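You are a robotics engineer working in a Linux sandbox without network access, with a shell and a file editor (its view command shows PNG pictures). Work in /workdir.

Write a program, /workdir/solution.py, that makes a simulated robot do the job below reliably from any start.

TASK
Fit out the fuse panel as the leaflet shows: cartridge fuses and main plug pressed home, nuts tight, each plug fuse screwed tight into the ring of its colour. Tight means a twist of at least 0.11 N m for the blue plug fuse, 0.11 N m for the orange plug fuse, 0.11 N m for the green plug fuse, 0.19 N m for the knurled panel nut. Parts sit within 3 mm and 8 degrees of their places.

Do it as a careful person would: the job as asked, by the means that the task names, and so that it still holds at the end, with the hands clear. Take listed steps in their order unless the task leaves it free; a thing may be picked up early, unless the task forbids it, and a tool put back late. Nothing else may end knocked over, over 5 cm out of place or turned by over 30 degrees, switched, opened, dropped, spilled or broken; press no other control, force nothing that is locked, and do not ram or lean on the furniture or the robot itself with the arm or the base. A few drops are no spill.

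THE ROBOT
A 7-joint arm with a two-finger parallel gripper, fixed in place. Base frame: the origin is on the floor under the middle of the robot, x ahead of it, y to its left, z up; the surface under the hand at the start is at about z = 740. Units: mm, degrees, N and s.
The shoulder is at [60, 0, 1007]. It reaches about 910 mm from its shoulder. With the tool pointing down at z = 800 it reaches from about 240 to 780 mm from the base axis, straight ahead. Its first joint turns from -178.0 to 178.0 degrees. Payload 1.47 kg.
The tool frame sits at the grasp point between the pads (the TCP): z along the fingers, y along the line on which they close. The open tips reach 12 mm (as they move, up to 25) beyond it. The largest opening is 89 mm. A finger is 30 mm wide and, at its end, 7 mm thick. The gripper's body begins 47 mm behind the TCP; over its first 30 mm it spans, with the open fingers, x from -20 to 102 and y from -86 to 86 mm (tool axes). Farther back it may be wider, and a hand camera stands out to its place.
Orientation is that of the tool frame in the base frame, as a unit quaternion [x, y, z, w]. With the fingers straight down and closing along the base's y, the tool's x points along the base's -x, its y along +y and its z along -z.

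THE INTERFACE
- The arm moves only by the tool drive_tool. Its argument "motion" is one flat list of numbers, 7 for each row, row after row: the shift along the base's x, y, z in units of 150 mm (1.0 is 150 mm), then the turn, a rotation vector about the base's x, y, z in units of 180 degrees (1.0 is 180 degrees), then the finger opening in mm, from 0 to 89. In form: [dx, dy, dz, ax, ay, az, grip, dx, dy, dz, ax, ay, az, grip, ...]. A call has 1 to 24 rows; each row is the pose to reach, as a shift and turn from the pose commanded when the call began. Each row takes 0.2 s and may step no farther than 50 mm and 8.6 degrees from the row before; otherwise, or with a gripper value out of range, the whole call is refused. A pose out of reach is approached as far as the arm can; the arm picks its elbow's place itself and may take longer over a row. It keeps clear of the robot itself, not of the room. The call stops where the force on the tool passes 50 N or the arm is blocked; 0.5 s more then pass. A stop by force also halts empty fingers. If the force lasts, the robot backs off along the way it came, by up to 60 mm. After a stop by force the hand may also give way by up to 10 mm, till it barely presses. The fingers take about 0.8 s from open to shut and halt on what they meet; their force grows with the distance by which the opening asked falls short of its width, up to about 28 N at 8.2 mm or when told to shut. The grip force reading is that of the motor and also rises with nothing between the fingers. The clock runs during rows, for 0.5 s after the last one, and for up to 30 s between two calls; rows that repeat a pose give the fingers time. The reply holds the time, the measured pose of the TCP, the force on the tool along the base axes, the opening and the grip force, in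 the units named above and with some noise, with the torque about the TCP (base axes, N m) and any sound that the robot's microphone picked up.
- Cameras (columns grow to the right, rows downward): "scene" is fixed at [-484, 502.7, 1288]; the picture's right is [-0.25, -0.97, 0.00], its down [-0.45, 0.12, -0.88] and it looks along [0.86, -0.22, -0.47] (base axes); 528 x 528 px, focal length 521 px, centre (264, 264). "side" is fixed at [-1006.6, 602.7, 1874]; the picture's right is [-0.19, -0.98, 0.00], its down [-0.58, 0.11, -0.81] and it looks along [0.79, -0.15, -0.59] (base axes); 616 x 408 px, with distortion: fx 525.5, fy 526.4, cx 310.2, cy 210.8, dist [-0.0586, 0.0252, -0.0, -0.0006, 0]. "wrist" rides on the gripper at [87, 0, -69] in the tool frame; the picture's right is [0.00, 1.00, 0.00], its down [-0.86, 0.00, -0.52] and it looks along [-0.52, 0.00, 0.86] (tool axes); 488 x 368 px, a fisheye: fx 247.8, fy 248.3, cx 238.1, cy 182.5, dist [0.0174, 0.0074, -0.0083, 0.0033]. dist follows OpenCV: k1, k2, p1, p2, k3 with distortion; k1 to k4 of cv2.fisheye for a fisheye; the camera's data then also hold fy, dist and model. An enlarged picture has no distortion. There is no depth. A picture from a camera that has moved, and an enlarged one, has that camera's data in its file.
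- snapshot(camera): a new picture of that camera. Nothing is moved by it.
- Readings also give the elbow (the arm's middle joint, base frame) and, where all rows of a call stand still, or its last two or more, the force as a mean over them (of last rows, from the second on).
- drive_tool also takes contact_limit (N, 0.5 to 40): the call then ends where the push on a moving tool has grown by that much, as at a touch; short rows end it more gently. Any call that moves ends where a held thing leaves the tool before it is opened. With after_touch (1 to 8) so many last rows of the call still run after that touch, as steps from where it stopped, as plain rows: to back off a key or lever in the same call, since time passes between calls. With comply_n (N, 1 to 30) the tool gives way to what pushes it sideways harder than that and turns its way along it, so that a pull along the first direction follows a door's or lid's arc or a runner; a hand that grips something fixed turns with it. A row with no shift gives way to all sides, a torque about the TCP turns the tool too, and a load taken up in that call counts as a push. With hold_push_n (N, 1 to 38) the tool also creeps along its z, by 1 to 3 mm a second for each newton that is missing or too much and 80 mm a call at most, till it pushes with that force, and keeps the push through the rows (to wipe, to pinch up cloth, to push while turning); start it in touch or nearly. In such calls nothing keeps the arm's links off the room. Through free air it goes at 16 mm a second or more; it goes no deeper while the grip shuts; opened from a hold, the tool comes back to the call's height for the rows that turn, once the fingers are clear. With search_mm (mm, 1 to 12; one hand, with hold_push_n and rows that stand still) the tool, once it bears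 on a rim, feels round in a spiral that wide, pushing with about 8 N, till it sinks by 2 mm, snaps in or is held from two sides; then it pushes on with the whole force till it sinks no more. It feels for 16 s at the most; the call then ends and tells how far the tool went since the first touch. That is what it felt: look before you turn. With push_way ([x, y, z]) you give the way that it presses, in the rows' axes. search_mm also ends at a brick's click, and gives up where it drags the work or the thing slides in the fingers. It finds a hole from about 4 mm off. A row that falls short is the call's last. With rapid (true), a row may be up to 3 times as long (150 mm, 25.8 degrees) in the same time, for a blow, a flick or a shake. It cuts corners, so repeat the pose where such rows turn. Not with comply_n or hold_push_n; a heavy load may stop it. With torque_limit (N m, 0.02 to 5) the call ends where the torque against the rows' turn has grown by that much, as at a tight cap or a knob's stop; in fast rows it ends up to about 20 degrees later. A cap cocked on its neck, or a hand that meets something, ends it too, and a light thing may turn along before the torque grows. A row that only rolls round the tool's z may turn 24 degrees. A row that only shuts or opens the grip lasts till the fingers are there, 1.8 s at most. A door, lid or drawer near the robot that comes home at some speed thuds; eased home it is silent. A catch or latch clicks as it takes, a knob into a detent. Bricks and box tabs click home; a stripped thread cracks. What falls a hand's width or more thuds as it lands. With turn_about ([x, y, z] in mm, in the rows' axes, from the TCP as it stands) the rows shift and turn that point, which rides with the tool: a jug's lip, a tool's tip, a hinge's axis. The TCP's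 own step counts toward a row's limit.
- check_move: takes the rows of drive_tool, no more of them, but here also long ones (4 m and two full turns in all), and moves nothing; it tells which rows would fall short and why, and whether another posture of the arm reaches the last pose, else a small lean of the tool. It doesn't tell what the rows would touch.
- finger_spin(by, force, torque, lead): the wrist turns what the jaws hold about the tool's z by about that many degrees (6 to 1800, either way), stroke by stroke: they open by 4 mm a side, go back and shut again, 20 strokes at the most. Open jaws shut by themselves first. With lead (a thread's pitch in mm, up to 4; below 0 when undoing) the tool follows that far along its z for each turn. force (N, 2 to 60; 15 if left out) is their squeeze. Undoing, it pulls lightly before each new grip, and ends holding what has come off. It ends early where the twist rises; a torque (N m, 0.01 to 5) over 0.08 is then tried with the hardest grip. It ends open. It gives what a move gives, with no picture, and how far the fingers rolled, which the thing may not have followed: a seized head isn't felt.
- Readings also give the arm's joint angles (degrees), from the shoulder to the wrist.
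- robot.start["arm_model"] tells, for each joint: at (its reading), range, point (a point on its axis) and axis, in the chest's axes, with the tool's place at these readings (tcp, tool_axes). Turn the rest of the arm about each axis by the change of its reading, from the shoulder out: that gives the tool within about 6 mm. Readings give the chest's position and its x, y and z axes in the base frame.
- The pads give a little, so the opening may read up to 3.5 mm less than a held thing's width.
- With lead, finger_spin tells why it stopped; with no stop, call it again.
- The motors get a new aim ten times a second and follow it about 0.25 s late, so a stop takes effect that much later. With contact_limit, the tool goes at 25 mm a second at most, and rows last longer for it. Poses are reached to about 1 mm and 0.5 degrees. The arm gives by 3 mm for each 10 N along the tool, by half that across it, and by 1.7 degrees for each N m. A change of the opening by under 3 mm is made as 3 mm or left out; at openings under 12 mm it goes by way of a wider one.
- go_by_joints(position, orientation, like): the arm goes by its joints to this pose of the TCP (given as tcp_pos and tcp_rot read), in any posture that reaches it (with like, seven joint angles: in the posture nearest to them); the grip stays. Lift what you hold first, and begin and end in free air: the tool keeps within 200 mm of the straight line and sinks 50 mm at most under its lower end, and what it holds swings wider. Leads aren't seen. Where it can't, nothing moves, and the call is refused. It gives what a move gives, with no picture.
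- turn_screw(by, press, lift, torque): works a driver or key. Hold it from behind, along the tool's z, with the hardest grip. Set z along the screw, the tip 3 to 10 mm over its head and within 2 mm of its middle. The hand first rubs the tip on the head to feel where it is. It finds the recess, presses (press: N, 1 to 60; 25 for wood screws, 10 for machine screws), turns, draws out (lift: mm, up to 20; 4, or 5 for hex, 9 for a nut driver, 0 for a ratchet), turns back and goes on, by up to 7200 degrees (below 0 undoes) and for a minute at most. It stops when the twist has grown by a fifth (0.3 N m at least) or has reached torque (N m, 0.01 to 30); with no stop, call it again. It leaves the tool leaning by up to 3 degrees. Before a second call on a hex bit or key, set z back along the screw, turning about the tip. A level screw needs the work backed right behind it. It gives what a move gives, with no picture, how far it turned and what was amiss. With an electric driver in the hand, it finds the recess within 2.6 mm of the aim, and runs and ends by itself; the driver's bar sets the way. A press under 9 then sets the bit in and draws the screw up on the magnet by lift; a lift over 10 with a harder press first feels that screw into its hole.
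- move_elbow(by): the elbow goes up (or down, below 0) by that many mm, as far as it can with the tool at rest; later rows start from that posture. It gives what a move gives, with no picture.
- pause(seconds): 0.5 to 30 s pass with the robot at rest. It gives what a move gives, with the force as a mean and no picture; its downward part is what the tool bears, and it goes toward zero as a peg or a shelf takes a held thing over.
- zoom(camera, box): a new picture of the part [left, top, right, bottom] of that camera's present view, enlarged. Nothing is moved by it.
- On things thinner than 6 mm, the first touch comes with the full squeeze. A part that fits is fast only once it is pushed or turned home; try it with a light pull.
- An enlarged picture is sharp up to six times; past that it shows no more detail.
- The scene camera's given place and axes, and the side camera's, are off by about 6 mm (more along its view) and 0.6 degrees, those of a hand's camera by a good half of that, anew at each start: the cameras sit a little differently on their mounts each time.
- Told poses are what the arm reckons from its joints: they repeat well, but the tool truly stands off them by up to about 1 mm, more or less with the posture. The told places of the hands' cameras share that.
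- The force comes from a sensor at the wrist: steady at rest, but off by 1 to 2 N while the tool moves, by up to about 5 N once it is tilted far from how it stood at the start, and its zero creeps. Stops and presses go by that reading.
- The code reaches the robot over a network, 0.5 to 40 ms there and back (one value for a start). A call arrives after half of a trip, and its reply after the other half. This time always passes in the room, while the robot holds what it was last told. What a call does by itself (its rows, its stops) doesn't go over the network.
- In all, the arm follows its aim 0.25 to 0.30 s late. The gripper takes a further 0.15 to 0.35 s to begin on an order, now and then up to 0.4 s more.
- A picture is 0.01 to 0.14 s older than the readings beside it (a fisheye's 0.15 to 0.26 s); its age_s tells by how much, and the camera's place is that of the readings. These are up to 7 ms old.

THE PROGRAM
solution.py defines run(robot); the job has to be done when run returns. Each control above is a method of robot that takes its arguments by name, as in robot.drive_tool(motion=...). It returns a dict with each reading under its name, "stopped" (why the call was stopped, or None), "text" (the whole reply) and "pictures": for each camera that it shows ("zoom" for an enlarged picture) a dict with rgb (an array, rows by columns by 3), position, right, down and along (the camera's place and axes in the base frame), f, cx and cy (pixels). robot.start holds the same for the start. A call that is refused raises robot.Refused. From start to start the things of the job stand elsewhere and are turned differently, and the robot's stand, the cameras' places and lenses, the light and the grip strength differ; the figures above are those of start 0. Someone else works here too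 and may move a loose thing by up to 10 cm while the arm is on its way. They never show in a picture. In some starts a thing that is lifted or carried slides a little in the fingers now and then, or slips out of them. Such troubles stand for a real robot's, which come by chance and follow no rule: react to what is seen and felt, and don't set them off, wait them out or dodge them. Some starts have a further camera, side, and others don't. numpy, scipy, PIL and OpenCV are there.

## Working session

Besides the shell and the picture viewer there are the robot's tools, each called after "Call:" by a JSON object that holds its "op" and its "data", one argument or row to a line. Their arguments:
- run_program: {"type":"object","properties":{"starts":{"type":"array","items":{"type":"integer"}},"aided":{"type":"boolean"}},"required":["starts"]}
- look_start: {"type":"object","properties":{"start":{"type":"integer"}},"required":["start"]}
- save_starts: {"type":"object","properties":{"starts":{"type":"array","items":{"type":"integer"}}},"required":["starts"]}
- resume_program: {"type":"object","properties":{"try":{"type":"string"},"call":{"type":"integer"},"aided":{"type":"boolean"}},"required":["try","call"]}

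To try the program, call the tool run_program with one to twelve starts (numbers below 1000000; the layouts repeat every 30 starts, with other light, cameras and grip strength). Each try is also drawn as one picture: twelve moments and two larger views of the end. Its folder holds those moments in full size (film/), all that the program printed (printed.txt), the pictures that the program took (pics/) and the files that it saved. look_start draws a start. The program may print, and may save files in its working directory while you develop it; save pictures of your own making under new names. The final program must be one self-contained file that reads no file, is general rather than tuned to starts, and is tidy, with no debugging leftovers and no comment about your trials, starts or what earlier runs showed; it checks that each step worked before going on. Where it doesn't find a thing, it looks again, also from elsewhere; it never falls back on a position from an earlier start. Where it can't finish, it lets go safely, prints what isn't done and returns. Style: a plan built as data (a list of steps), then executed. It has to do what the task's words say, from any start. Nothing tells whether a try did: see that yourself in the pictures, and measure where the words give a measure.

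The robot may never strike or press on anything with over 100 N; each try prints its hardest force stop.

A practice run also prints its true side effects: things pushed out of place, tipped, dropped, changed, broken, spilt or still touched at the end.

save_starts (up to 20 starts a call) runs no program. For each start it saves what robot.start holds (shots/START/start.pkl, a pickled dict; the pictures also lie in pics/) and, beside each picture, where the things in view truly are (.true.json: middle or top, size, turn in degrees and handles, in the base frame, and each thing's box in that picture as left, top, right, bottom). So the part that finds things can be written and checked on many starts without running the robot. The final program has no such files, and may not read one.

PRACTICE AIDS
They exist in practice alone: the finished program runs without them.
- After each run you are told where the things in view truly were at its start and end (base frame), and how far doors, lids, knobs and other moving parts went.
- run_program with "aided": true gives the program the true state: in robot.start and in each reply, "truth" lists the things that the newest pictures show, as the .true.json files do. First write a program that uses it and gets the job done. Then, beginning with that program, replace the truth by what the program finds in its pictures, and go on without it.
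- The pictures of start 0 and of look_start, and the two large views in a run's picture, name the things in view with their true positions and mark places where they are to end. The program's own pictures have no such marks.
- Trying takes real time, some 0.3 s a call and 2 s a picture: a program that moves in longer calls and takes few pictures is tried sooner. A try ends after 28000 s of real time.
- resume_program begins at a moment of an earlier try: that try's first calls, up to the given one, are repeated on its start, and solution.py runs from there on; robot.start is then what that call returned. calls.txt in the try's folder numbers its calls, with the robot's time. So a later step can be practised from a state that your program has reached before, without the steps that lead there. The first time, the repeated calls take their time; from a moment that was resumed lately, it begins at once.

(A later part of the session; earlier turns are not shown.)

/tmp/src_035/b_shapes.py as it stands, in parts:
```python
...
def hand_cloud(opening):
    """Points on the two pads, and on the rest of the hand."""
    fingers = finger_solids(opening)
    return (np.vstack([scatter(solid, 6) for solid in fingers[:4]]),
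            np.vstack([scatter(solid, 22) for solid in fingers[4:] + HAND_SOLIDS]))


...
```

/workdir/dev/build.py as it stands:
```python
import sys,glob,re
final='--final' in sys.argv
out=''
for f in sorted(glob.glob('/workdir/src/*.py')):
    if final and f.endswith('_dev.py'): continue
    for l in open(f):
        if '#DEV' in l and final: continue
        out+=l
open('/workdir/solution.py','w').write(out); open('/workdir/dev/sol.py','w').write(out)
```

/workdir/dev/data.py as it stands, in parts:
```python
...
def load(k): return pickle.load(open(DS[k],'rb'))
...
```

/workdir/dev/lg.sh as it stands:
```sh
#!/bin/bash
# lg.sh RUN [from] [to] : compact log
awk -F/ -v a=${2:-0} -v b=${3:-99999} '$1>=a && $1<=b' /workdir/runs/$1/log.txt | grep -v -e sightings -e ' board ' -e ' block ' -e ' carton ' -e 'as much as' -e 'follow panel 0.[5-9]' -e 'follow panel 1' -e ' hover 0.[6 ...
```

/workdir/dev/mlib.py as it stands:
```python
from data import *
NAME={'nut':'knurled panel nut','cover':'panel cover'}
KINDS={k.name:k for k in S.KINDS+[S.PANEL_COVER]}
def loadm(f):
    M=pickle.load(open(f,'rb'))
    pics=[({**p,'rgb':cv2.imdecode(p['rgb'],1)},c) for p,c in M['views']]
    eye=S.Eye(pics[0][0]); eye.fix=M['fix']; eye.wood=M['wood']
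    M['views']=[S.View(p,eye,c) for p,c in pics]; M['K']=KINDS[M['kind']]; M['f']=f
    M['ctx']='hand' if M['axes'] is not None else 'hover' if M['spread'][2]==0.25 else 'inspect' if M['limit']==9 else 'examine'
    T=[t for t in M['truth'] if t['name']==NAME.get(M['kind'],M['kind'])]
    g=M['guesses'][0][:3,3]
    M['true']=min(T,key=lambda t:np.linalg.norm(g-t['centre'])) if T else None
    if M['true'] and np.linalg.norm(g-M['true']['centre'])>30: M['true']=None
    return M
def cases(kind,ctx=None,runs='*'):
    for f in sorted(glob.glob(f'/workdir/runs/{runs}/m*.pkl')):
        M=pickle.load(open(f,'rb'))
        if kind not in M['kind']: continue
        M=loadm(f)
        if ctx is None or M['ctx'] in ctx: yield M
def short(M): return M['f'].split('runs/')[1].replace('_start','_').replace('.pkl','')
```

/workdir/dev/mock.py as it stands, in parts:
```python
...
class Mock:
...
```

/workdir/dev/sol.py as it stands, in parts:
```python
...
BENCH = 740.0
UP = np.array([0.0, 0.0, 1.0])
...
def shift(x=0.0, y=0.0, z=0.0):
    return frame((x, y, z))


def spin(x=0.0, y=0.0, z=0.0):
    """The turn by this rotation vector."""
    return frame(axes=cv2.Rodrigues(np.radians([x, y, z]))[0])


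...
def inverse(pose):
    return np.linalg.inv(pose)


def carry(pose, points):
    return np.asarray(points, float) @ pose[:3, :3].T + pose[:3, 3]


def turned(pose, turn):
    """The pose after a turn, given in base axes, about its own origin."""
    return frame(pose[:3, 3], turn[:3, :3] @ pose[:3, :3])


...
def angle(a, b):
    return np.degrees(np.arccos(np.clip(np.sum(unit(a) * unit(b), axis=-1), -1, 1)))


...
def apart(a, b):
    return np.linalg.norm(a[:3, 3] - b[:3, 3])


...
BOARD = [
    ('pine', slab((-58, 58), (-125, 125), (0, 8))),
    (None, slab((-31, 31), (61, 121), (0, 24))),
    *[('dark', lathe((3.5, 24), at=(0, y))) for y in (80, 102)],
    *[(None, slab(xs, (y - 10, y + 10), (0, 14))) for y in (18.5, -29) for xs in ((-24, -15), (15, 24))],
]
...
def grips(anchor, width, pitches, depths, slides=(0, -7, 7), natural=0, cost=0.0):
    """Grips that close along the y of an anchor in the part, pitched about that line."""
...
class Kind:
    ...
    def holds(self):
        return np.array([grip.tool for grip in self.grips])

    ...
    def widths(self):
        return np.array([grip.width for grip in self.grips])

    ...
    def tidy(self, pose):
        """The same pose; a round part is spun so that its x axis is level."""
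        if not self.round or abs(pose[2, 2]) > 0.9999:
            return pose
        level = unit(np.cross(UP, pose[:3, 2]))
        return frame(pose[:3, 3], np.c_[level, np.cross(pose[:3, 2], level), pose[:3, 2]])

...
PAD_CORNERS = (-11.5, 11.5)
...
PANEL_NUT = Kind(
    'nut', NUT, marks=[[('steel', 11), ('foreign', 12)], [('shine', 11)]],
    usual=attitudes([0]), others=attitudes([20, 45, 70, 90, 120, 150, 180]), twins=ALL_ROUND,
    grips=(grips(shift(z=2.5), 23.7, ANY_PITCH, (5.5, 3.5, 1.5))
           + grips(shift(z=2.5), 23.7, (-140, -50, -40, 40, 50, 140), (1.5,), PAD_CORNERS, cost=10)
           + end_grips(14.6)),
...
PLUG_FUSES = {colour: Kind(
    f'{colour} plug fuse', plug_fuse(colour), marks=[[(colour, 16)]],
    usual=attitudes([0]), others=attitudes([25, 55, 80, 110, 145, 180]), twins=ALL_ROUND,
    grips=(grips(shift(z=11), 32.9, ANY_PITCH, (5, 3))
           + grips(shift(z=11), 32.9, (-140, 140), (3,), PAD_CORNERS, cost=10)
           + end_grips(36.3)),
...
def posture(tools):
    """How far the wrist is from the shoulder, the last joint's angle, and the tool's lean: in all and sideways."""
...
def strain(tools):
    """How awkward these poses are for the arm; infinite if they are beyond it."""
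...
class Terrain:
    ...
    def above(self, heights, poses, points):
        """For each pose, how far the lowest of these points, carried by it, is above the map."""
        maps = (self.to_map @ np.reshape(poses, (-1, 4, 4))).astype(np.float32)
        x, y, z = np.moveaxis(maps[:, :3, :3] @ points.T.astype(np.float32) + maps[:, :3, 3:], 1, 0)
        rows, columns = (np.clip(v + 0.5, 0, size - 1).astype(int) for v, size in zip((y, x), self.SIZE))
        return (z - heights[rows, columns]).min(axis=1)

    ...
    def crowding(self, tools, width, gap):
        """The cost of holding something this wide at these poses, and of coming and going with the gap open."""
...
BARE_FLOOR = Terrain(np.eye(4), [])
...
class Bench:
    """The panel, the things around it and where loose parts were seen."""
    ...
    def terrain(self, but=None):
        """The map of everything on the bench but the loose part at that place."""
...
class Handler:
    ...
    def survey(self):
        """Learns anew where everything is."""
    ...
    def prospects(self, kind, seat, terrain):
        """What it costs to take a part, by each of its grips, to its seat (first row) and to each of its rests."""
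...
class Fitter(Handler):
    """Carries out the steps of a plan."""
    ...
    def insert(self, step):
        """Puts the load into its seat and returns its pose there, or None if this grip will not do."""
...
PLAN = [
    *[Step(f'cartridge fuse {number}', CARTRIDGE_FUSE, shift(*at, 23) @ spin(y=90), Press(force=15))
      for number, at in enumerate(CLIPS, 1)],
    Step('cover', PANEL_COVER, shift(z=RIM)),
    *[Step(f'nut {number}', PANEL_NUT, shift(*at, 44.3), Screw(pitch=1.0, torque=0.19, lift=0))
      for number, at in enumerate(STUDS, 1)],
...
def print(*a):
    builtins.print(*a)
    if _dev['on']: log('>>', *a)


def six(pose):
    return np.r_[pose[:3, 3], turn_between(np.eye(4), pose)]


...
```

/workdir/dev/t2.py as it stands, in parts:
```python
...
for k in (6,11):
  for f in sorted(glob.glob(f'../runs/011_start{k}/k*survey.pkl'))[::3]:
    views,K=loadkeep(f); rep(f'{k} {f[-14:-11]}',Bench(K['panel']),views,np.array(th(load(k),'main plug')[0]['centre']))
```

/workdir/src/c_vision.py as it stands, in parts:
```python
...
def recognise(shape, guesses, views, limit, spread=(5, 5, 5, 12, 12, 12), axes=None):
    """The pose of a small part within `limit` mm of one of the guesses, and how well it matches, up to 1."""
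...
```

```bash
cd /workdir; echo 51; bash dev/lg.sh 042_start51 415 640 190; echo 56; bash dev/lg.sh 042_start56 409 700 190
```

```text
51
415 inspect 0.89 at [-139. 0.5 45.] tilt 0.4
415 sits 2.13 1.67 0.36
415 ===== nut 2 0
417 examine nut 0.81 at [-180.5 -116.4 10.8] tilt 89.3
422 examine nut 0.69 at [-181.4 -116.1 12.4] tilt 91.2
422 grip cost 345.88 onward 300.00 width 23.70 gap 16 pitch 90.00 posture [425. 109.48 1.17 1.11]
440 rest [90. 0. 0.] 56.52
441 in hand nut 0.74 0.74 [-0.43 0.71 0.07 -0.02 2.83 -0.51] held [-2.53 0.73 23.56] at [-132.6 -169.5 39.8] tilt 87.3
441 rest [90. 0. 0.] 55.87
446 set down at [-132.2 -168.3 12.2] tilt 90.3
452 examine nut 0.67 at [-132.6 -167.9 11.9] tilt 93.5
457 examine nut 0.62 at [-132.8 -168. 12.] tilt 89.9
457 grip cost 228.60 onward 175.67 width 23.70 gap 16 pitch 50.00 posture [349.07 102.71 39.94 38.01]
466 hover 0.49 [2.76 -3.63 -0.16]
474 rest [0. 0. 0.] 17.01
479 in hand nut 0.81 0.81 [-0.21 1.04 2.8 0.5 -0.39 0.6] held [-2.25 0.96 28.23] at [-91.5 -171.6 33.4] tilt 0.9
479 in hand nut 0.80 0.81 [-2.2 1. 4.77 -2.45 7.09 -2.92] held [-3.25 1.4 30.39] at [-90.8 -172.5 31.3] tilt 8.0
479 rest [0. 0. 0.] 16.33
483 set down at [-91.7 -168.6 10.5] tilt 0.3
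491 examine nut 0.81 at [-91.3 -168.1 7.6] tilt 1.8
496 examine nut 0.80 at [-90.8 -168. 7.8] tilt 3.4
496 grip cost -11.81 onward -13.23 width 23.70 gap 16 pitch 0.00 posture [338.72 45.66 3.42 2.44]
509 ! ['STOP
509 >> nut 2: the nut did not come up well
509 ===== nut 2 1
539 inspect 0.14 at [134.5 -2. 23.2] tilt 6.2
542 examine nut 0.82 at [-87.3 -169.2 7.4] tilt 2.7
546 examine nut 0.83 at [-86.3 -169. 8.4] tilt 3.7
546 grip cost -7.29 onward -13.21 width 23.70 gap 16 pitch 0.00 posture [335.37 -8.61 3.66 2.17]
559 ! ['STOP
559 >> nut 2: the nut did not come up well
559 ===== nut 2 2
589 inspect 0.15 at [136.7 -1. 46.5] tilt 10.3
593 examine nut 0.87 at [-84.1 -170.1 7.7] tilt 1.8
597 examine nut 0.81 at [-84.1 -170.1 7.8] tilt 3.6
597 grip cost -7.43 onward -13.22 width 23.70 gap 16 pitch 0.00 posture [340.38 -114.99 3.63 3.29]
617 in hand nut 0.73 0.72 [-0.14 0.13 0.09 0.86 2.06 -0.] held [0.51 0.08 21.42] at [137.4 -0.9 77.2] tilt 2.2
621 felt [0. 0.] height 7.43 side [0.89 0.3] [0.19 0.2] [0.1 0.1 0.1]
624 pulled 0.00 [2.9 1.4 -5.5]
633 stroke 242.60 left 6.16 z 811.40 off [0.46 -1.05] [1.4 -1.9 -0.2] twist 0.02 24.10 27.90 None
56
409 inspect 0.84 at [-137.9 0.3 45.] tilt 0.6
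409 sits 0.92 1.14 0.53
409 ===== nut 2 0
411 examine nut 0.72 at [-176.4 40.5 11.] tilt 86.5
416 examine nut 0.62 at [-176.8 40.6 11.2] tilt 89.8
416 grip cost 403.55 onward 300.00 width 23.70 gap 16 pitch 90.00 posture [641.39 115.8 0.2 0.18]
434 rest [90. 0. 0.] 57.36
437 in hand nut 0.66 0.70 [0.16 0.05 -0.34 0. -1.39 0.68] held [4.56 0.1 22.99] at [-130.5 -129.9 40.5] tilt 91.1
437 rest [90. 0. 0.] 51.55
442 set down at [-130.8 -129.1 11.4] tilt 89.9
448 examine nut 0.74 at [-130.4 -128.4 11.7] tilt 93.6
453 examine nut 0.62 at [-131. -128.5 10.7] tilt 91.9
453 grip cost 338.10 onward 300.00 width 23.70 gap 16 pitch 90.00 posture [455.73 -39.33 1.92 1.21]
470 rest [90. 0. 0.] 51.24
472 in hand nut 0.70 0.70 [-0.02 0.64 -0.35 0.01 -3.08 -0.15] held [2.3 0.63 18.88] at [-130.1 -129.4 41.2] tilt 86.8
472 rest [90. 0. 0.] 51.74
476 set down at [-130.2 -129.7 11.5] tilt 89.9
483 examine nut 0.76 at [-129.8 -130.5 9.5] tilt 90.9
487 examine nut 0.78 at [-130.7 -129.8 11.3] tilt 90.8
487 grip cost 336.84 onward 300.00 width 23.70 gap 16 pitch 90.00 posture [458.39 -39.62 0.81 0.52]
502 rest [90. 0. 0.] 51.26
503 in hand nut 0.72 0.72 [0.13 0.57 0.77 0. -1.86 0.11] held [2.47 0.58 20.06] at [-131. -129.6 39.6] tilt 88.5
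503 rest [90. 0. 0.] 51.49
508 set down at [-131. -129.3 10.8] tilt 90.3
514 examine nut 0.72 at [-130.3 -129.8 9.2] tilt 91.3
519 examine nut 0.79 at [-131.3 -129. 11.1] tilt 90.8
519 grip cost 336.86 onward 300.00 width 23.70 gap 16 pitch 90.00 posture [459.19 -39.16 0.83 0.52]
533 rest [90. 0. 0.] 51.25
534 in hand nut 0.74 0.73 [0.03 0.43 -0.05 -0. -1.78 0.04] held [2.01 0.43 19.96] at [-130.9 -129.4 40.] tilt 88.0
534 rest [90. 0. 0.] 51.32
539 set down at [-131.2 -129.1 11.4] tilt 89.8
542 >> nut 2: no grip takes the nut to its seat
542 ===== nut 2 1
568 inspect 0.11 at [140.1 2.7 52.8] tilt 1.1
572 examine nut 0.52 at [-129.6 -128.7 11.8] tilt 92.4
577 examine nut 0.59 at [-130. -129.2 11.2] tilt 92.5
577 grip cost 336.36 onward 300.00 width 23.70 gap 16 pitch 90.00 posture [452.3 -35.21 2.53 1.46]
592 rest [90. 0. 0.] 52.35
594 in hand nut 0.74 0.73 [-1.33 0.52 -0.92 -0. -2.28 -0.08] held [1.67 0.51 18.12] at [-108.3 -131.4 41.5] tilt 88.0
594 rest [90. 0. 0.] 52.16
598 set down at [-110.1 -130.3 12.9] tilt 90.2
605 examine nut 0.77 at [-108.4 -131.7 9.4] tilt 91.0
610 examine nut 0.79 at [-109.2 -131. 11.1] tilt 90.9
610 grip cost 336.88 onward 300.00 width 23.70 gap 16 pitch 90.00 posture [450.09 -41.35 0.9 0.59]
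623 rest [90. 0. 0.] 51.62
625 in hand nut 0.72 0.72 [-0.03 0.52 0.18 -0. -2.11 0.04] held [2.84 0.52 19.22] at [-129.5 -130.3 40.2] tilt 87.6
625 rest [90. 0. 0.] 51.49
629 set down at [-129.9 -130.1 11.5] tilt 90.0
635 examine nut 0.74 at [-130. -131.9 10.1] tilt 91.2
640 examine nut 0.78 at [-130.9 -131.1 12.] tilt 90.8
640 grip cost 236.25 onward 175.67 width 23.70 gap 16 pitch 50.00 posture [356.92 131.4 40.77 25.18]
659 rest [0. 0. 0.] 24.45
663 in hand nut 0.75 0.74 [0.63 -0.28 0.34 0.54 -0.09 0.64] held [-0.76 -0.35 24.68] at [-108.7 -150.2 35.5] tilt 0.7
663 rest [0. 0. 0.] 24.98
667 set down at [-110.1 -150.3 11.1] tilt 0.3
675 examine nut 0.82 at [-110.3 -150.4 7.2] tilt 2.1
679 examine nut 0.84 at [-109.9 -150.2 7.3] tilt 3.5
679 grip cost -11.80 onward -13.32 width 23.70 gap 16 pitch 0.00 posture [425.51 44.25 3.5 2.44]
698 in hand nut 0.76 0.74 [0. 0.38 0.06 -1.65 -2.76 0.02] held [-0.26 0.49 21.84] at [137.5 -0.1 76.4] tilt 2.7
```

```bash
cd /workdir; echo 55; bash dev/lg.sh 042_start55 111 249 190; bash dev/lg.sh 042_start55 950 1140 190 | grep -v stroke; echo 58; bash dev/lg.sh 042_start58 385 470 190
```

```text
55
111 inspect 0.79 at [-97.3 25.7 22.4] tilt 90.0
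111 sits 0.82 -0.50 0.03
111 ===== cartridge fuse 2 0
113 examine cartridge fuse 0.94 at [-252.8 -92.8 20.] tilt 90.1
117 examine cartridge fuse 0.83 at [-252.7 -92.5 20.] tilt 90.3
117 grip cost -1.55 onward -4.24 width 13.70 gap 16 pitch 90.00 posture [481.01 117.97 0.33 0.29]
138 in hand cartridge fuse 1.00 1.00 [1.3 0.03 -0.26 -0. -0.29 -0.21] held [1.68 0.03 24.47] at [-97.6 -25.6 56.6] tilt 90.3
142 felt [0. 0.] height 6.90 side [0.67 0.6] [0.07 0.3] [-0.1 0.1 0.]
155 pressed 15 height 6.98 snaps 0
159 pressed 25 height 6.68 snaps 0
162 >> cartridge fuse 2: the cartridge fuse is not pressed home
162 ===== cartridge fuse 2 1
181 unwind [9.1, -14.0, 40.3, 127.6, 10.0, 63.2, 19.2]
186 cover 0.85 [-6.27 -157.55 -0.34 -0.29 -0.17 1.24]
199 inspect 0.73 at [-98.7 -24.3 29.8] tilt 96.3
199 sits 2.78 6.58 8.02
199 grip cost 0.65 onward -4.24 width 13.70 gap 16 pitch 90.00 posture [486.77 105.83 6.28 6.04]
220 in hand cartridge fuse 1.00 1.00 [1.26 0.27 0.62 -0. -0.28 -0.34] held [1.43 0.27 23.44] at [-97.2 -25.3 55.6] tilt 90.3
225 felt [0. 0.] height 5.19 side [0.93 0.18] [0.53 -0.12] [-0.1 0.9 -0.5]
238 ! ['heard: snap']
240 pressed 15 height -0.72 snaps 1
249 inspect 0.82 at [-96.5 -25.9 22.7] tilt 90.1
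249 sits 0.20 0.28 0.15
249 ===== cover 0
971 unwind [39.5, -10.4, 12.3, 127.3, 2.3, 63.0, -29.2]
976 in hand blue plug fuse 0.36 0.36 [0.59 0.11 -1.05 0.19 -8.52 -0.2] held [7.47 0.05 26.65] at [90. -31.9 79.] tilt 8.4
976 in hand blue plug fuse 0.50 0.36 [-0.7 0.22 1.77 0.43 -7.78 -0.48] held [6.3 0.09 29.37] at [92.4 -30.5 78.1] tilt 7.7
978 in hand blue plug fuse 0.51 0.50 [-0.24 0.4 -1.33 -0.14 -4.05 0.07] held [5.24 0.52 28.46] at [89.8 -32.4 79.4] tilt 4.0
978 in hand blue plug fuse 0.52 0.50 [-0.36 0.33 -1.21 -0.27 -4.12 0.2] held [5.11 0.49 28.58] at [89.9 -32.3 79.4] tilt 4.1
983 felt [0. 0.] height 15.81 side [0.17 0.08] [0.17 -0.02] [-1. 0.4 0.2]
988 felt [0.9 0.] height 15.91 side [-0.03 0.88] [0.47 0.88] [-0.7 0.6 0.3]
994 felt [0. -1.] height 14.81 side [-0.23 -2.02] [-0.63 -1.02] [-1. 0.7 0.]
999 felt [-0.9 -1.] height 14.21 side [-1.33 -1.22] [-1.63 -1.42] [-0.7 0.9 -0.4]
1006 felt [-1.8 -1.] height 5.31 side [-2.13 -0.82] [-2.93 -0.82] [-3.1 0.1 0.8]
1041 ! ['STOP
   tw 0.13 0.15 0.13 0.17 0.20 0.17
1069 inspect 0.70 at [90. -31.9 35.3] tilt 0.8
1069 sits 0.11 0.45 0.79
1069 ===== main plug 0
1073 examine main plug 0.89 at [-367. -187.5 21.8] tilt 0.8
1077 examine main plug 0.78 at [-366.7 -187.5 22.2] tilt 0.8
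1077 grip cost 3.28 onward 0.00 width 11.80 gap 16 pitch 0.00 posture [467.75 -10.9 0.85 0.3]
1095 in hand main plug 0.67 0.44 [4.61 -0.09 4.2 -0.59 -1.35 -0.67] held [4.07 0.05 35.39] at [-44.7 4.3 78.5] tilt 1.5
1095 in hand main plug 0.67 0.44 [1.75 -0.1 7.74 -0.82 -1.67 -0.53] held [1.14 0.1 38.93] at [-44.7 1.3 75.] tilt 1.9
1100 felt [0. 0.] height 17.11 side [0.01 -0.13] [0.01 -0.33] [-0.3 1.2 0.8]
1106 felt [0.64 0.64] height 13.81 side [0.71 1.27] [2.11 1.77] [1.5 2.7 -0.5]
1125 ! ['heard: snap']
1127 pressed 22 height 0.08 snaps 1
1136 inspect 0.59 at [-45.4 1.1 46.] tilt 1.2
1136 sits 1.15 0.83 1.30
58
385 inspect 0.84 at [-138.3 0.2 44.4] tilt 0.4
385 sits 1.43 0.90 0.44
385 ===== nut 2 0
388 examine nut 0.86 at [-218. 200.2 8.4] tilt 0.2
392 examine nut 0.86 at [-218. 200.3 8.3] tilt 1.0
392 grip cost 240.51 onward 175.00 width 23.70 gap 16 pitch 50.00 posture [608.71 38.76 50.49 19.89]
403 >> nut 2: the fingers did not close on the part
403 ===== nut 2 1
434 inspect 0.12 at [135.4 9.2 37.] tilt 4.5
438 examine nut 0.88 at [-188.8 126.2 8.5] tilt 0.2
442 examine nut 0.86 at [-188.6 126.6 7.8] tilt 0.5
442 grip cost 20.98 onward -10.25 width 23.70 gap 16 pitch 10.00 posture [630.88 5.47 10.03 0.45]
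460 in hand nut 0.75 0.75 [-0.39 0.18 -0.56 -1.55 3.4 -0.25] held [-0.13 0.34 23.33] at [136.4 0.3 77.6] tilt 3.8
464 felt [0. 0.] height 7.62 side [0.2 -0.83] [0.1 -0.33] [0.2 0. 1.]
468 pulled 0.00 [1.9 0.6 -5.9]
```

```bash
cd /workdir; awk '{t=$1; sub(/\/.*/,"",t); if(t+0>0) T=t+0} T>=499 && T<=511' runs/042_start51/trace.txt | cut -c1-330; echo; awk '{t=$1; sub(/\/.*/,"",t); if(t+0>0) T=t+0} T>=550 && T<=560' runs/042_start51/trace.txt | cut -c1-330; cat dev/pl.py
```

```text
    499.8 5  p [275.8 363.7 824.3] lag [ 0.44 -0.77  0.19] F [0.5, 0.3, -0.4] Mz -0.01 w 40.0 q [ 80   4 -19 140  -2  35  48] ['mean force: [0.14, 0.39, -0.4]']
    pic zoom cam-reading [-0.2  -0.96  0.33]
500/865 hover 0.86 [ 0.3   0.05 -0.01]
    501.9 3 {'contact_limit': 5} p [279.2 362.7 791.7] lag [-0.3  -0.04  0.02] F [-0.3, 0.2, -0.4] Mz -0.01 w 40.0 q [ 83   9 -23 140   3  29  45] []
    503.7 6 {'contact_limit': 4} p [279.5 364.1 776.4] lag [-0.47 -0.5   0.19] F [-0.3, 0.3, -0.1] Mz -0.01 w 40.0 q [ 82  12 -22 140   5  27  44] []
    505.3 5 {'contact_limit': 4} p [279.4 363.4 769.5] lag [-0.13 -0.17  0.26] F [-0.2, 0.4, -0.4] Mz -0.02 w 40.0 q [ 82  13 -21 141   6  25  43] []
    506.7 1  p [279.4 363.3 769.5] lag [-0.13 -0.07  0.26] F [0.1, 0.5, -0.2] Mz -0.01 w 23.2 q [ 82  13 -21 141   6  25  43] ['mean force: [0.03, 0.49, -0.31]']
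    508.6 3 {'contact_limit': 9} p [279.1 363.1 805.8] lag [ 0.17  0.13 -0.04] F [0.4, -0.1, -0.9] Mz -0.01 w 0.0 q [ 83   7 -23 140   1  31  46] ['stopped in row 3: the held thing left the tool; the commanded pose is now the measured one']
509/873       ! ['stopped in row 3: the held thing left the tool; the commanded pose is now the measured one']
509/873 >> nut 2: the nut did not come up well
509/873 ===== nut 2 1
    509.6 2  p [279.2 363.  805.5] lag [-0.1  0.1  0.3] F [0.7, 0.0, -0.9] Mz -0.01 w 0.0 q [ 83   7 -23 140   1  31  46] ['mean force: [0.5, 0.09, -0.84]']
    510.8 1  p [279.1 363.  805.5] lag [0.  0.1 0.3] F [0.3, 0.0, -0.8] Mz -0.01 w 8.1 q [ 83   7 -23 140   1  31  46] ['mean force: [0.48, 0.08, -0.84]']

    550.8 7  p [277.6 360.3 824.9] lag [-0.05  0.1  -0.41] F [-0.1, 0.2, -0.3] Mz -0.01 w 40.0 q [ 48   3  12 141  -5  34  -4] ['mean force: [-0.12, 0.09, -0.34]']
    pic zoom cam-reading [ 0.47 -0.83  0.26]
551/925 hover 0.88 [ 0.06 -0.   -0.37]
    552.9 3 {'contact_limit': 5} p [279.  360.6 790.8] lag [ 0.51  0.69 -0.01] F [-0.2, -0.1, -0.6] Mz -0.01 w 40.0 q [ 48   8  11 141  -8  28  -2] []
    554.5 5 {'contact_limit': 4} p [280.5 361.6 776.1] lag [0.45 0.64 0.11] F [0.1, -0.5, -0.3] Mz -0.01 w 40.0 q [ 53  11   6 141  -7  25  -2] []
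    556.1 5 {'contact_limit': 4} p [281.3 361.5 770.1] lag [ 0.01  0.86 -0.76] F [0.0, 0.0, -0.3] Mz -0.01 w 40.0 q [ 53  12   5 141  -8  24  -2] []
    557.5 1  p [281.5 362.6 769.3] lag [-0.19 -0.24  0.04] F [0.0, 0.2, -0.6] Mz -0.01 w 24.1 q [ 53  12   5 141  -8  24  -1] ['mean force: [-0.09, 0.07, -0.35]']
    559.3 3 {'contact_limit': 9} p [281.3 362.2 801.8] lag [0.01 0.16 3.54] F [-0.1, 0.0, -0.4] Mz -0.02 w 0.0 q [ 53   7   6 141  -6  30  -3] ['stopped in row 3: the held thing left the tool; the commanded pose is now the measured one']
559/933       ! ['stopped in row 3: the held thing left the tool; the commanded pose is now the measured one']
559/933 >> nut 2: the nut did not come up well
559/933 ===== nut 2 2
# planner sweep: any attitude, anywhere
from mock import *
PANELS=[(463,421,-45),(675,20,-90),(534,279,-45),(499,385,-45),(392,421,-45),(463,350,-45),(463,491,-45),(525,70,-90),(499,315,-45),(428,456,-45),(569,385,-45),(625,-30,-90),(533,491,-45)]
ATT={'plug':(PLUG,[spin(),spin(x=38),spin(x=127),spin(y=95),spin(y=61),spin(x=180)],'main plug'),'nut':(PANEL_NUT,[spin(x=t) for t in (0,47,90,90,180)],'nut 1'),'fuse':(PLUG_FUSES['blue'],[spin(x=t) for t in (0,78,78,180)],'plug fuse 1'),'cart':(CARTRIDGE_FUSE,[spin(x=90)],'cartridge fuse 2')}
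R0=Mock(0)
import copy
def setup(name,seed):
    rng=np.random.default_rng(seed); kind,atts,title=ATT[name]
    x,y,h=PANELS[rng.integers(len(PANELS))]; P=shift(x,y,740)@spin(z=h)
    b=Bench(P); b.things={'board':(BOARD,P@shift(rng.uniform(-282,-250),rng.uniform(-70,-54))@spin(z=rng.uniform(-4,10))),'block':(BLOCK,P@shift(250,-75)),'carton':(CARTON,P@shift(-470,55))}
    leaf=P@shift(rng.uniform(-115,105),rng.uniform(112,150))@spin(z=rng.uniform(-10,7))
    b.tall=[carry(P,slab((-900,600),(250,700),(300,))),carry(P@shift(416),slab((0,400),(-700,700),(900,))),*[carry(leaf,s) for s in LEAFLET_SOLIDS]]
    b.spots=[(P@shift(x,y),1.) for x in range(-410,340,20) for y in range(-170,95,20)]
    steps=[replace(s,kind=s.kind or PLUG_FUSES['blue']) for s in PLAN]
    if name in('nut','fuse'):
        c=[s for s in steps if s.title.startswith(title[:-1])]; step=c[rng.integers(len(c))]
    else: step=[s for s in steps if s.title==title][0]
    for s in steps[:steps.index(step)]: b.fitted[s.title]=(s.kind,s.seat)
    if name=='cart': b.cover=P@shift(0,-175)
    T=b.terrain(); a=rng.integers(len(atts))
    while 1:
        lo,hi={'plug':((-410,-250),(-170,140)),'nut':((-430,-240),(410,165)),'fuse':((165,-240),(400,165)),'cart':((-340,-130),(-150,100))}[name]
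        q=rng.uniform(lo,hi); pose=P@shift(*q)@spin(z=rng.uniform(0,360))@kind.resting(atts[a])[0]
        ab=T.above(T.bare,pose,kind.cloud)[0]
        if ab<-1 and name!='fuse' and T.above(T.bare,shift(z=8)@pose,kind.cloud)[0]>-.5 and abs(T.above(T.bare,shift(*pose[:2,3],740),np.zeros((1,3)))[0]+8)<.5: pose=shift(z=8)@pose; ab=0
        if ab>-.5 and 340<np.hypot(*pose[:2,3])<(850 if name!='fuse' else 820): break
    R=copy.copy(R0); R.panel=P; R.parts=[[kind,pose]]; R.extra=[]
    f=Fitter(R); f.bench=b; b.sightings=[Sighting(kind,pose[:3,3],1)]; f.surveys=1
    R.T=from_stance(np.r_[carry(P,(-40,-170,230)),0,0,0]); R.j7=0; f.arm.note(R.reply()); f.arm.aim=f.arm.pose
    def meas(kind,shape,guesses,views,limit,*a):
        c=[p for p in R.parts if p[0] is kind and apart(p[1],guesses[0])<limit+8]
        return (min(c,key=lambda p:apart(p[1],guesses[0]))[1].copy(),.9) if c else (guesses[0],0)
    S.measure=meas; S.Bench.follow_panel=lambda self,*a: self.panel
    S.refine=lambda shape,pose,*a,**k:(pose,0)
    return f,R,step,f'{name} seed {seed} panel {x},{y} {step.title} att {S.six(atts[a])[3:].round()} at {q.round()} z{pose[2,3]-740:.0f} r {np.hypot(*pose[:2,3]):.0f}'
def case(name,seed):
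    f,R,step,txt=setup(name,seed); n=[0]; pick=f.pick
    def spy(*a): n[0]+=1; return pick(*a)
    f.pick=spy
    for att in range(2):
        try: f.bring(step); return txt,n[0],None
        except Trouble as e:
            err=str(e)
            if 'no grip takes' not in err: break
    return txt,n[0],err
if __name__=='__main__':
    import collections
    name=sys.argv[1]; C=collections.Counter()
    for seed in range(int(sys.argv[2]),int(sys.argv[3])):
        txt,n,err=case(name,seed); C[n if not err else 'fail']+=1
        if err or n>4 or '-v' in sys.argv: builtins.print(txt,'picks',n,err,flush=True)
    builtins.print(name,dict(C))
```

```bash
cd /workdir/dev; cat > r3.py <<'EOF'
from mlib import *
import sys
from mock import *
R='/workdir/runs/042_start56/'
fs=sorted(glob.glob(R+'d*_487_nut.jpg')); n=fs[-1].split('/d')[-1][:3]
M=loadm(R+f'm{n}.pkl')
pose,q=S.recognise(M['shape'],M['guesses'],M['views'],M['limit'])
K=pickle.load(open(sorted(glob.glob(R+'k*survey.pkl'))[0],'rb'))
P=K['panel']; kind=PANEL_NUT
sunk = np.clip(BENCH - carry(pose, kind.points)[:, 2].min(), 0, 1.2); pose=kind.tidy(shift(z=sunk)@pose)
print(q,S.six(inverse(P)@pose),sunk,(inverse(P)@pose)[:3,2], P[2,3])
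b=Bench(P); b.things={'board':(BOARD,P@shift(-252,-68)@spin(z=-2))}
steps=[replace(s,kind=s.kind or PLUG_FUSES['blue']) for s in PLAN]
for s in steps[:4]: b.fitted[s.title]=(s.kind,s.seat)
f=Fitter(Mock(0)); f.bench=b; T=b.terrain()
pr=f.prospects(kind,P@steps[4].seat,T)
on=pr.min(0)
tools=pose@np.array(kind.twins)[None]@kind.holds[:,None]
for g in np.where((on<290)&(on>100))[0]:
    st=(strain(tools[g])+strain(tools[g]@shift(z=-55)))/2
    ok=np.isfinite(st)
    if ok.any():
        cr=T.crowding(tools[g][ok],kind.widths[g],8)
        print(g,round(on[g]),'pitch',round(float(angle(kind.holds[g][:3,2],-UP))),'cost',round(kind.grips[g].cost),'strain',st[ok].round(),'crowd',cr.round(),'lean',posture(tools[g][ok])[2].round(1))
EOF
python3 r3.py; grep -e ' board ' ../runs/042_start56/log.txt
```

```text
0.7848484848484848 [-129.91 -130.13   11.47   81.49   47.53   46.86] 0.19136040251237318 [ 0.87 -0.49 -0.01] 740.7586971655439
110 175 pitch 50 cost 34 strain [12. 17. 21.] crowd [inf inf inf] lean [40.8 43.  49.1]
111 181 pitch 50 cost 27 strain [12. 17. 21.] crowd [inf inf inf] lean [40.8 43.  49.1]
113 175 pitch 50 cost 38 strain [12. 17. 22.] crowd [inf inf inf] lean [40.8 43.  49.1]
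114 176 pitch 50 cost 31 strain [12. 17. 22.] crowd [inf inf inf] lean [40.8 43.  49.1]
116 175 pitch 50 cost 42 strain [12. 17. 22.] crowd [inf inf inf] lean [40.8 43.  49.1]
117 177 pitch 40 cost 20 strain [16.] crowd [inf] lean [50.8]
119 170 pitch 40 cost 30 strain [16.] crowd [inf] lean [50.8]
120 170 pitch 40 cost 24 strain [16.] crowd [inf] lean [50.8]
122 170 pitch 40 cost 34 strain [16.] crowd [inf] lean [50.8]
123 170 pitch 40 cost 28 strain [16.] crowd [inf] lean [50.8]
125 170 pitch 40 cost 38 strain [16.] crowd [inf] lean [50.8]
189 177 pitch 40 cost 20 strain [16.] crowd [inf] lean [50.8]
190 170 pitch 40 cost 30 strain [16.] crowd [inf] lean [50.8]
192 170 pitch 40 cost 24 strain [16.] crowd [inf] lean [50.8]
193 170 pitch 40 cost 34 strain [16.] crowd [inf] lean [50.8]
195 170 pitch 40 cost 28 strain [16.] crowd [inf] lean [50.8]
196 170 pitch 40 cost 38 strain [16.] crowd [inf] lean [50.8]
327 175 pitch 50 cost 50 strain [13. 18. 22.] crowd [inf inf inf] lean [40.8 43.  49.1]
329 170 pitch 40 cost 47 strain [16.] crowd [inf] lean [50.8]
330 170 pitch 40 cost 47 strain [16.] crowd [inf] lean [50.8]
45/93 board 0.51 0.89 [-251.47  -69.66   -0.      0.     -0.     -1.51]
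558/951 board 0.09 0.89 [-251.55  -67.53   -0.      0.     -0.     -1.65]
993/1625 board 0.09 0.87 [-251.12  -67.67   -0.      0.     -0.     -1.76]
```

```bash
cd /workdir/dev; cat >> r3.py <<'EOF'
for g in (110,111,113,116):
    st=(strain(tools[g])+strain(tools[g]@shift(z=-55)))/2
    for t in tools[g][np.isfinite(st)]:
        out=[]
        for op in (23.7,31.7):
          pads,rest=hand_cloud(round(op))
          out+=[T.above(T.tight,t,pads)[0].round(1),(T.above(T.wide,t,rest)[0]-5).round(1),BARE_FLOOR.above(BARE_FLOOR.wide,shift(z=-740.76)@t,rest)[0].round(1)-5]
        print(g,out,(inverse(P)@t)[:3,2].round(2),(inverse(P)@t)[:3,0].round(2))
EOF
python3 r3.py | tail -12; grep -n "def hand_cloud" -B22 -A22 ../src/b_shapes.py; grep -n "^BENCH" ../src/*
```

```text
110 [np.float32(-7.1), np.float32(-6.9), np.float32(-6.9), np.float32(-6.8), np.float32(-6.9), np.float32(-6.9)] [-0.57  0.32 -0.76] [ 0.66 -0.37 -0.65]
110 [np.float32(-11.4), np.float32(-10.2), np.float32(-10.2), np.float32(-12.2), np.float32(-10.2), np.float32(-10.2)] [-0.47  0.49 -0.73] [ 0.74 -0.23 -0.63]
110 [np.float32(-14.1), np.float32(-12.4), np.float32(-12.4), np.float32(-15.9), np.float32(-12.4), np.float32(-12.4)] [-0.38  0.65 -0.65] [ 0.82 -0.09 -0.57]
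111 [np.float32(-1.0), np.float32(-0.8), np.float32(-0.8000002), np.float32(-0.7), np.float32(-0.8), np.float32(-0.8000002)] [-0.57  0.32 -0.76] [ 0.66 -0.37 -0.65]
111 [np.float32(-5.5), np.float32(-4.3), np.float32(-4.3), np.float32(-6.3), np.float32(-4.3), np.float32(-4.3)] [-0.47  0.49 -0.73] [ 0.74 -0.23 -0.63]
111 [np.float32(-8.9), np.float32(-7.1), np.float32(-7.1), np.float32(-10.6), np.float32(-7.1), np.float32(-7.1)] [-0.38  0.65 -0.65] [ 0.82 -0.09 -0.57]
113 [np.float32(-5.6), np.float32(-5.4), np.float32(-5.4), np.float32(-5.3), np.float32(-5.4), np.float32(-5.4)] [-0.57  0.32 -0.76] [ 0.66 -0.37 -0.65]
113 [np.float32(-9.9), np.float32(-8.7), np.float32(-8.7), np.float32(-10.7), np.float32(-8.7), np.float32(-8.7)] [-0.47  0.49 -0.73] [ 0.74 -0.23 -0.63]
113 [np.float32(-12.8), np.float32(-11.1), np.float32(-11.1), np.float32(-14.6), np.float32(-11.1), np.float32(-11.1)] [-0.38  0.65 -0.65] [ 0.82 -0.09 -0.57]
116 [np.float32(-4.1), np.float32(-3.9), np.float32(-3.9), np.float32(-3.8), np.float32(-3.9), np.float32(-3.9)] [-0.57  0.32 -0.76] [ 0.66 -0.37 -0.65]
116 [np.float32(-8.5), np.float32(-7.2), np.float32(-7.2), np.float32(-9.2), np.float32(-7.2), np.float32(-7.2)] [-0.47  0.49 -0.73] [ 0.74 -0.23 -0.63]
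116 [np.float32(-11.5), np.float32(-9.8), np.float32(-9.8), np.float32(-13.3), np.float32(-9.8), np.float32(-9.8)] [-0.38  0.65 -0.65] [ 0.82 -0.09 -0.57]
135-
136-def finger_solids(opening):
137-    inner, tip = opening / 2, tip_reach(opening)
138-    knee_y, knee_z = 55 + 0.35 * opening, -45 - 0.28 * opening
139-    end = slab((-15, 15), (inner, inner + 7), (tip, tip - 8))
140-    blade = slab((-15, 15), (inner, inner + 13.5), (tip - 8, tip - 38))
141-    link = np.vstack([slab((-13, 13), (inner + 2, inner + 18), (tip - 40,)),
142-                      slab((-13, 13), (knee_y,), (knee_z - 8, knee_z + 8)),
143-                      slab((-13, 13), (15,), (-70,))])
144-    return [solid * (1, side, 1) for solid in (end, blade, link) for side in (-1, 1)]
145-
146-
147-PALM = np.vstack([slab((-23, 23), (-51, 51), (-47,)), slab((-27, 27), (-51, 51), (-75,))])
148-HAND_SOLIDS = [
149-    np.vstack([slab((-23, 23), (-51, 51), (-47,)), slab((-37, 37), (-51, 51), (-152,))]),
150-    slab((-57, -34), (-18, 18), (-122, -83)),
151-    slab((30, 110), (-14, 14), (-102, -64)),
152-    slab((-50, 50), (-52, 52), (-300, -170)),
153-]
154-
155-
156-@cache
157:def hand_cloud(opening):
158-    """Points on the two pads, and on the rest of the hand."""
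159-    fingers = finger_solids(opening)
160-    return (np.vstack([scatter(solid, 6) for solid in fingers[:4]]),
161-            np.vstack([scatter(solid, 22) for solid in fingers[4:] + HAND_SOLIDS]))
162-
163-
164-@cache
165-def pad_track(opening):
166-    """Dense points all over what the pads sweep as they come in along the fingers."""
167-    across, tip = np.linspace(-15, 15, 21), tip_reach(opening)
168-    track = np.vstack([slab(across, opening / 2 + np.linspace(0, thickness, 5), tip - np.arange(start, end, 2))
169-                       for thickness, start, end in ((7, 0, 8), (13.5, 8, 60))])
170-    return np.vstack([track, track * (1, -1, 1)])
../src/a_geometry.py:17:BENCH = 740.0
```

```bash
cd /workdir; cat > /tmp/e2.py <<'EOF'
import sys; sys.path.insert(0,'/workdir/dev'); from ed import sub
sub('d', """           + grips(shift(z=2.5), 23.7, (-140, -50, -40, 40, 50, 140), (1.5,), PAD_CORNERS, cost=10)
""", """           + grips(shift(z=2.5), 23.7, (-140, -50, -40, 40, 50, 140), (1.5,), PAD_CORNERS, cost=10)
           + grips(shift(z=2.5), 23.7, (-135, -45, 45, 135), (1.5,), (-3, 3), cost=10)
""")
sub('g', "np.clip(BENCH - carry(pose, kind.points)[:, 2].min(), 0, 1.2)", "np.clip(self.bench.panel[2, 3] - carry(pose, kind.points)[:, 2].min(), 0, 1.5)")
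EOF
python3 /tmp/e2.py; python3 dev/build.py; cd dev; python3 - <<'EOF'
s=open('pl.py').read()
s=s.replace("""        return (min(c,key=lambda p:apart(p[1],guesses[0]))[1].copy(),.9) if c else (guesses[0],0)""",
"""        if not c: return guesses[0],0
        p=min(c,key=lambda p:apart(p[1],guesses[0]))[1].copy()
        if '-n' in sys.argv: p=shift(*rng.normal(0,.3,2),rng.normal(-.3,.6))@turned(p,spin(*rng.normal(0,1.5 if kind is PANEL_NUT else .7,3)))
        return p,.9""")
open('pl.py','w').write(s)
EOF
(timeout 560 python3 pl.py nut 0 100 -n > /tmp/pa.txt 2>&1 &); timeout 560 python3 pl.py fuse 0 100 -n > /tmp/pb.txt 2>&1; sleep 20; cat /tmp/pa.txt /tmp/pb.txt
```

```text
nut seed 0 panel 625,-30 nut 2 att [180.   0.   0.] at [-428.  107.] z7 r 833 picks 6 None
nut seed 11 panel 675,20 nut 1 att [90.  0.  0.] at [367.  12.] z12 r 769 picks 8 None
nut seed 23 panel 463,421 nut 2 att [47.  0.  0.] at [172. -49.] z10 r 610 picks 1 the nut cannot be gripped where it lies
nut seed 26 panel 625,-30 nut 1 att [90.  0.  0.] at [  36. -169.] z12 r 461 picks 5 None
nut seed 30 panel 675,20 nut 1 att [90.  0.  0.] at [111. 125.] z12 r 806 picks 1 the nut cannot be gripped where it lies
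nut seed 31 panel 525,70 nut 2 att [90.  0.  0.] at [ 392. -118.] z12 r 519 picks 1 the nut cannot be gripped where it lies
nut seed 41 panel 499,315 nut 2 att [180.   0.   0.] at [-381.   70.] z7 r 692 picks 6 None
nut seed 43 panel 463,491 nut 2 att [47.  0.  0.] at [ 319. -127.] z10 r 624 picks 5 None
nut seed 46 panel 463,491 nut 2 att [180.   0.   0.] at [184.  73.] z7 r 765 picks 1 the nut cannot be gripped where it lies
nut seed 50 panel 569,385 nut 2 att [180.   0.   0.] at [ -92. -132.] z7 r 544 picks 6 None
nut seed 59 panel 569,385 nut 2 att [180.   0.   0.] at [-343.  138.] z7 r 840 picks 1 there is no place to set the nut down
nut seed 60 panel 534,279 nut 1 att [180.   0.   0.] at [-100. -111.] z7 r 471 picks 5 None
fuse seed 11 panel 675,20 plug fuse 1 att [78.  0.  0.] at [388.  12.] z15 r 779 picks 1 the blue plug fuse cannot be gripped where it lies
fuse seed 31 panel 525,70 plug fuse 4 att [180.   0.   0.] at [ 395. -118.] z18 r 521 picks 1 the blue plug fuse cannot be gripped where it lies
fuse seed 38 panel 499,385 plug fuse 2 att [78.  0.  0.] at [182.  58.] z15 r 732 picks 1 the blue plug fuse cannot be gripped where it lies
fuse seed 74 panel 534,279 plug fuse 4 att [180.   0.   0.] at [391.  10.] z18 r 817 picks 1 the blue plug fuse cannot be gripped where it lies
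fuse {3: 28, 1: 43, 2: 25, 'fail': 4}
```

```bash
sleep 100; cat /tmp/pa.txt | tail -4
```

```text
nut seed 83 panel 428,456 nut 1 att [90.  0.  0.] at [ 222. -177.] z12 r 492 picks 6 None
nut seed 84 panel 499,315 nut 2 att [180.   0.   0.] at [-192.  100.] z7 r 679 picks 6 None
nut seed 91 panel 428,456 nut 1 att [180.   0.   0.] at [  31. -155.] z7 r 470 picks 7 None
nut seed 97 panel 675,20 nut 2 att [180.   0.   0.] at [-202.   22.] z7 r 732 picks 5 None
```

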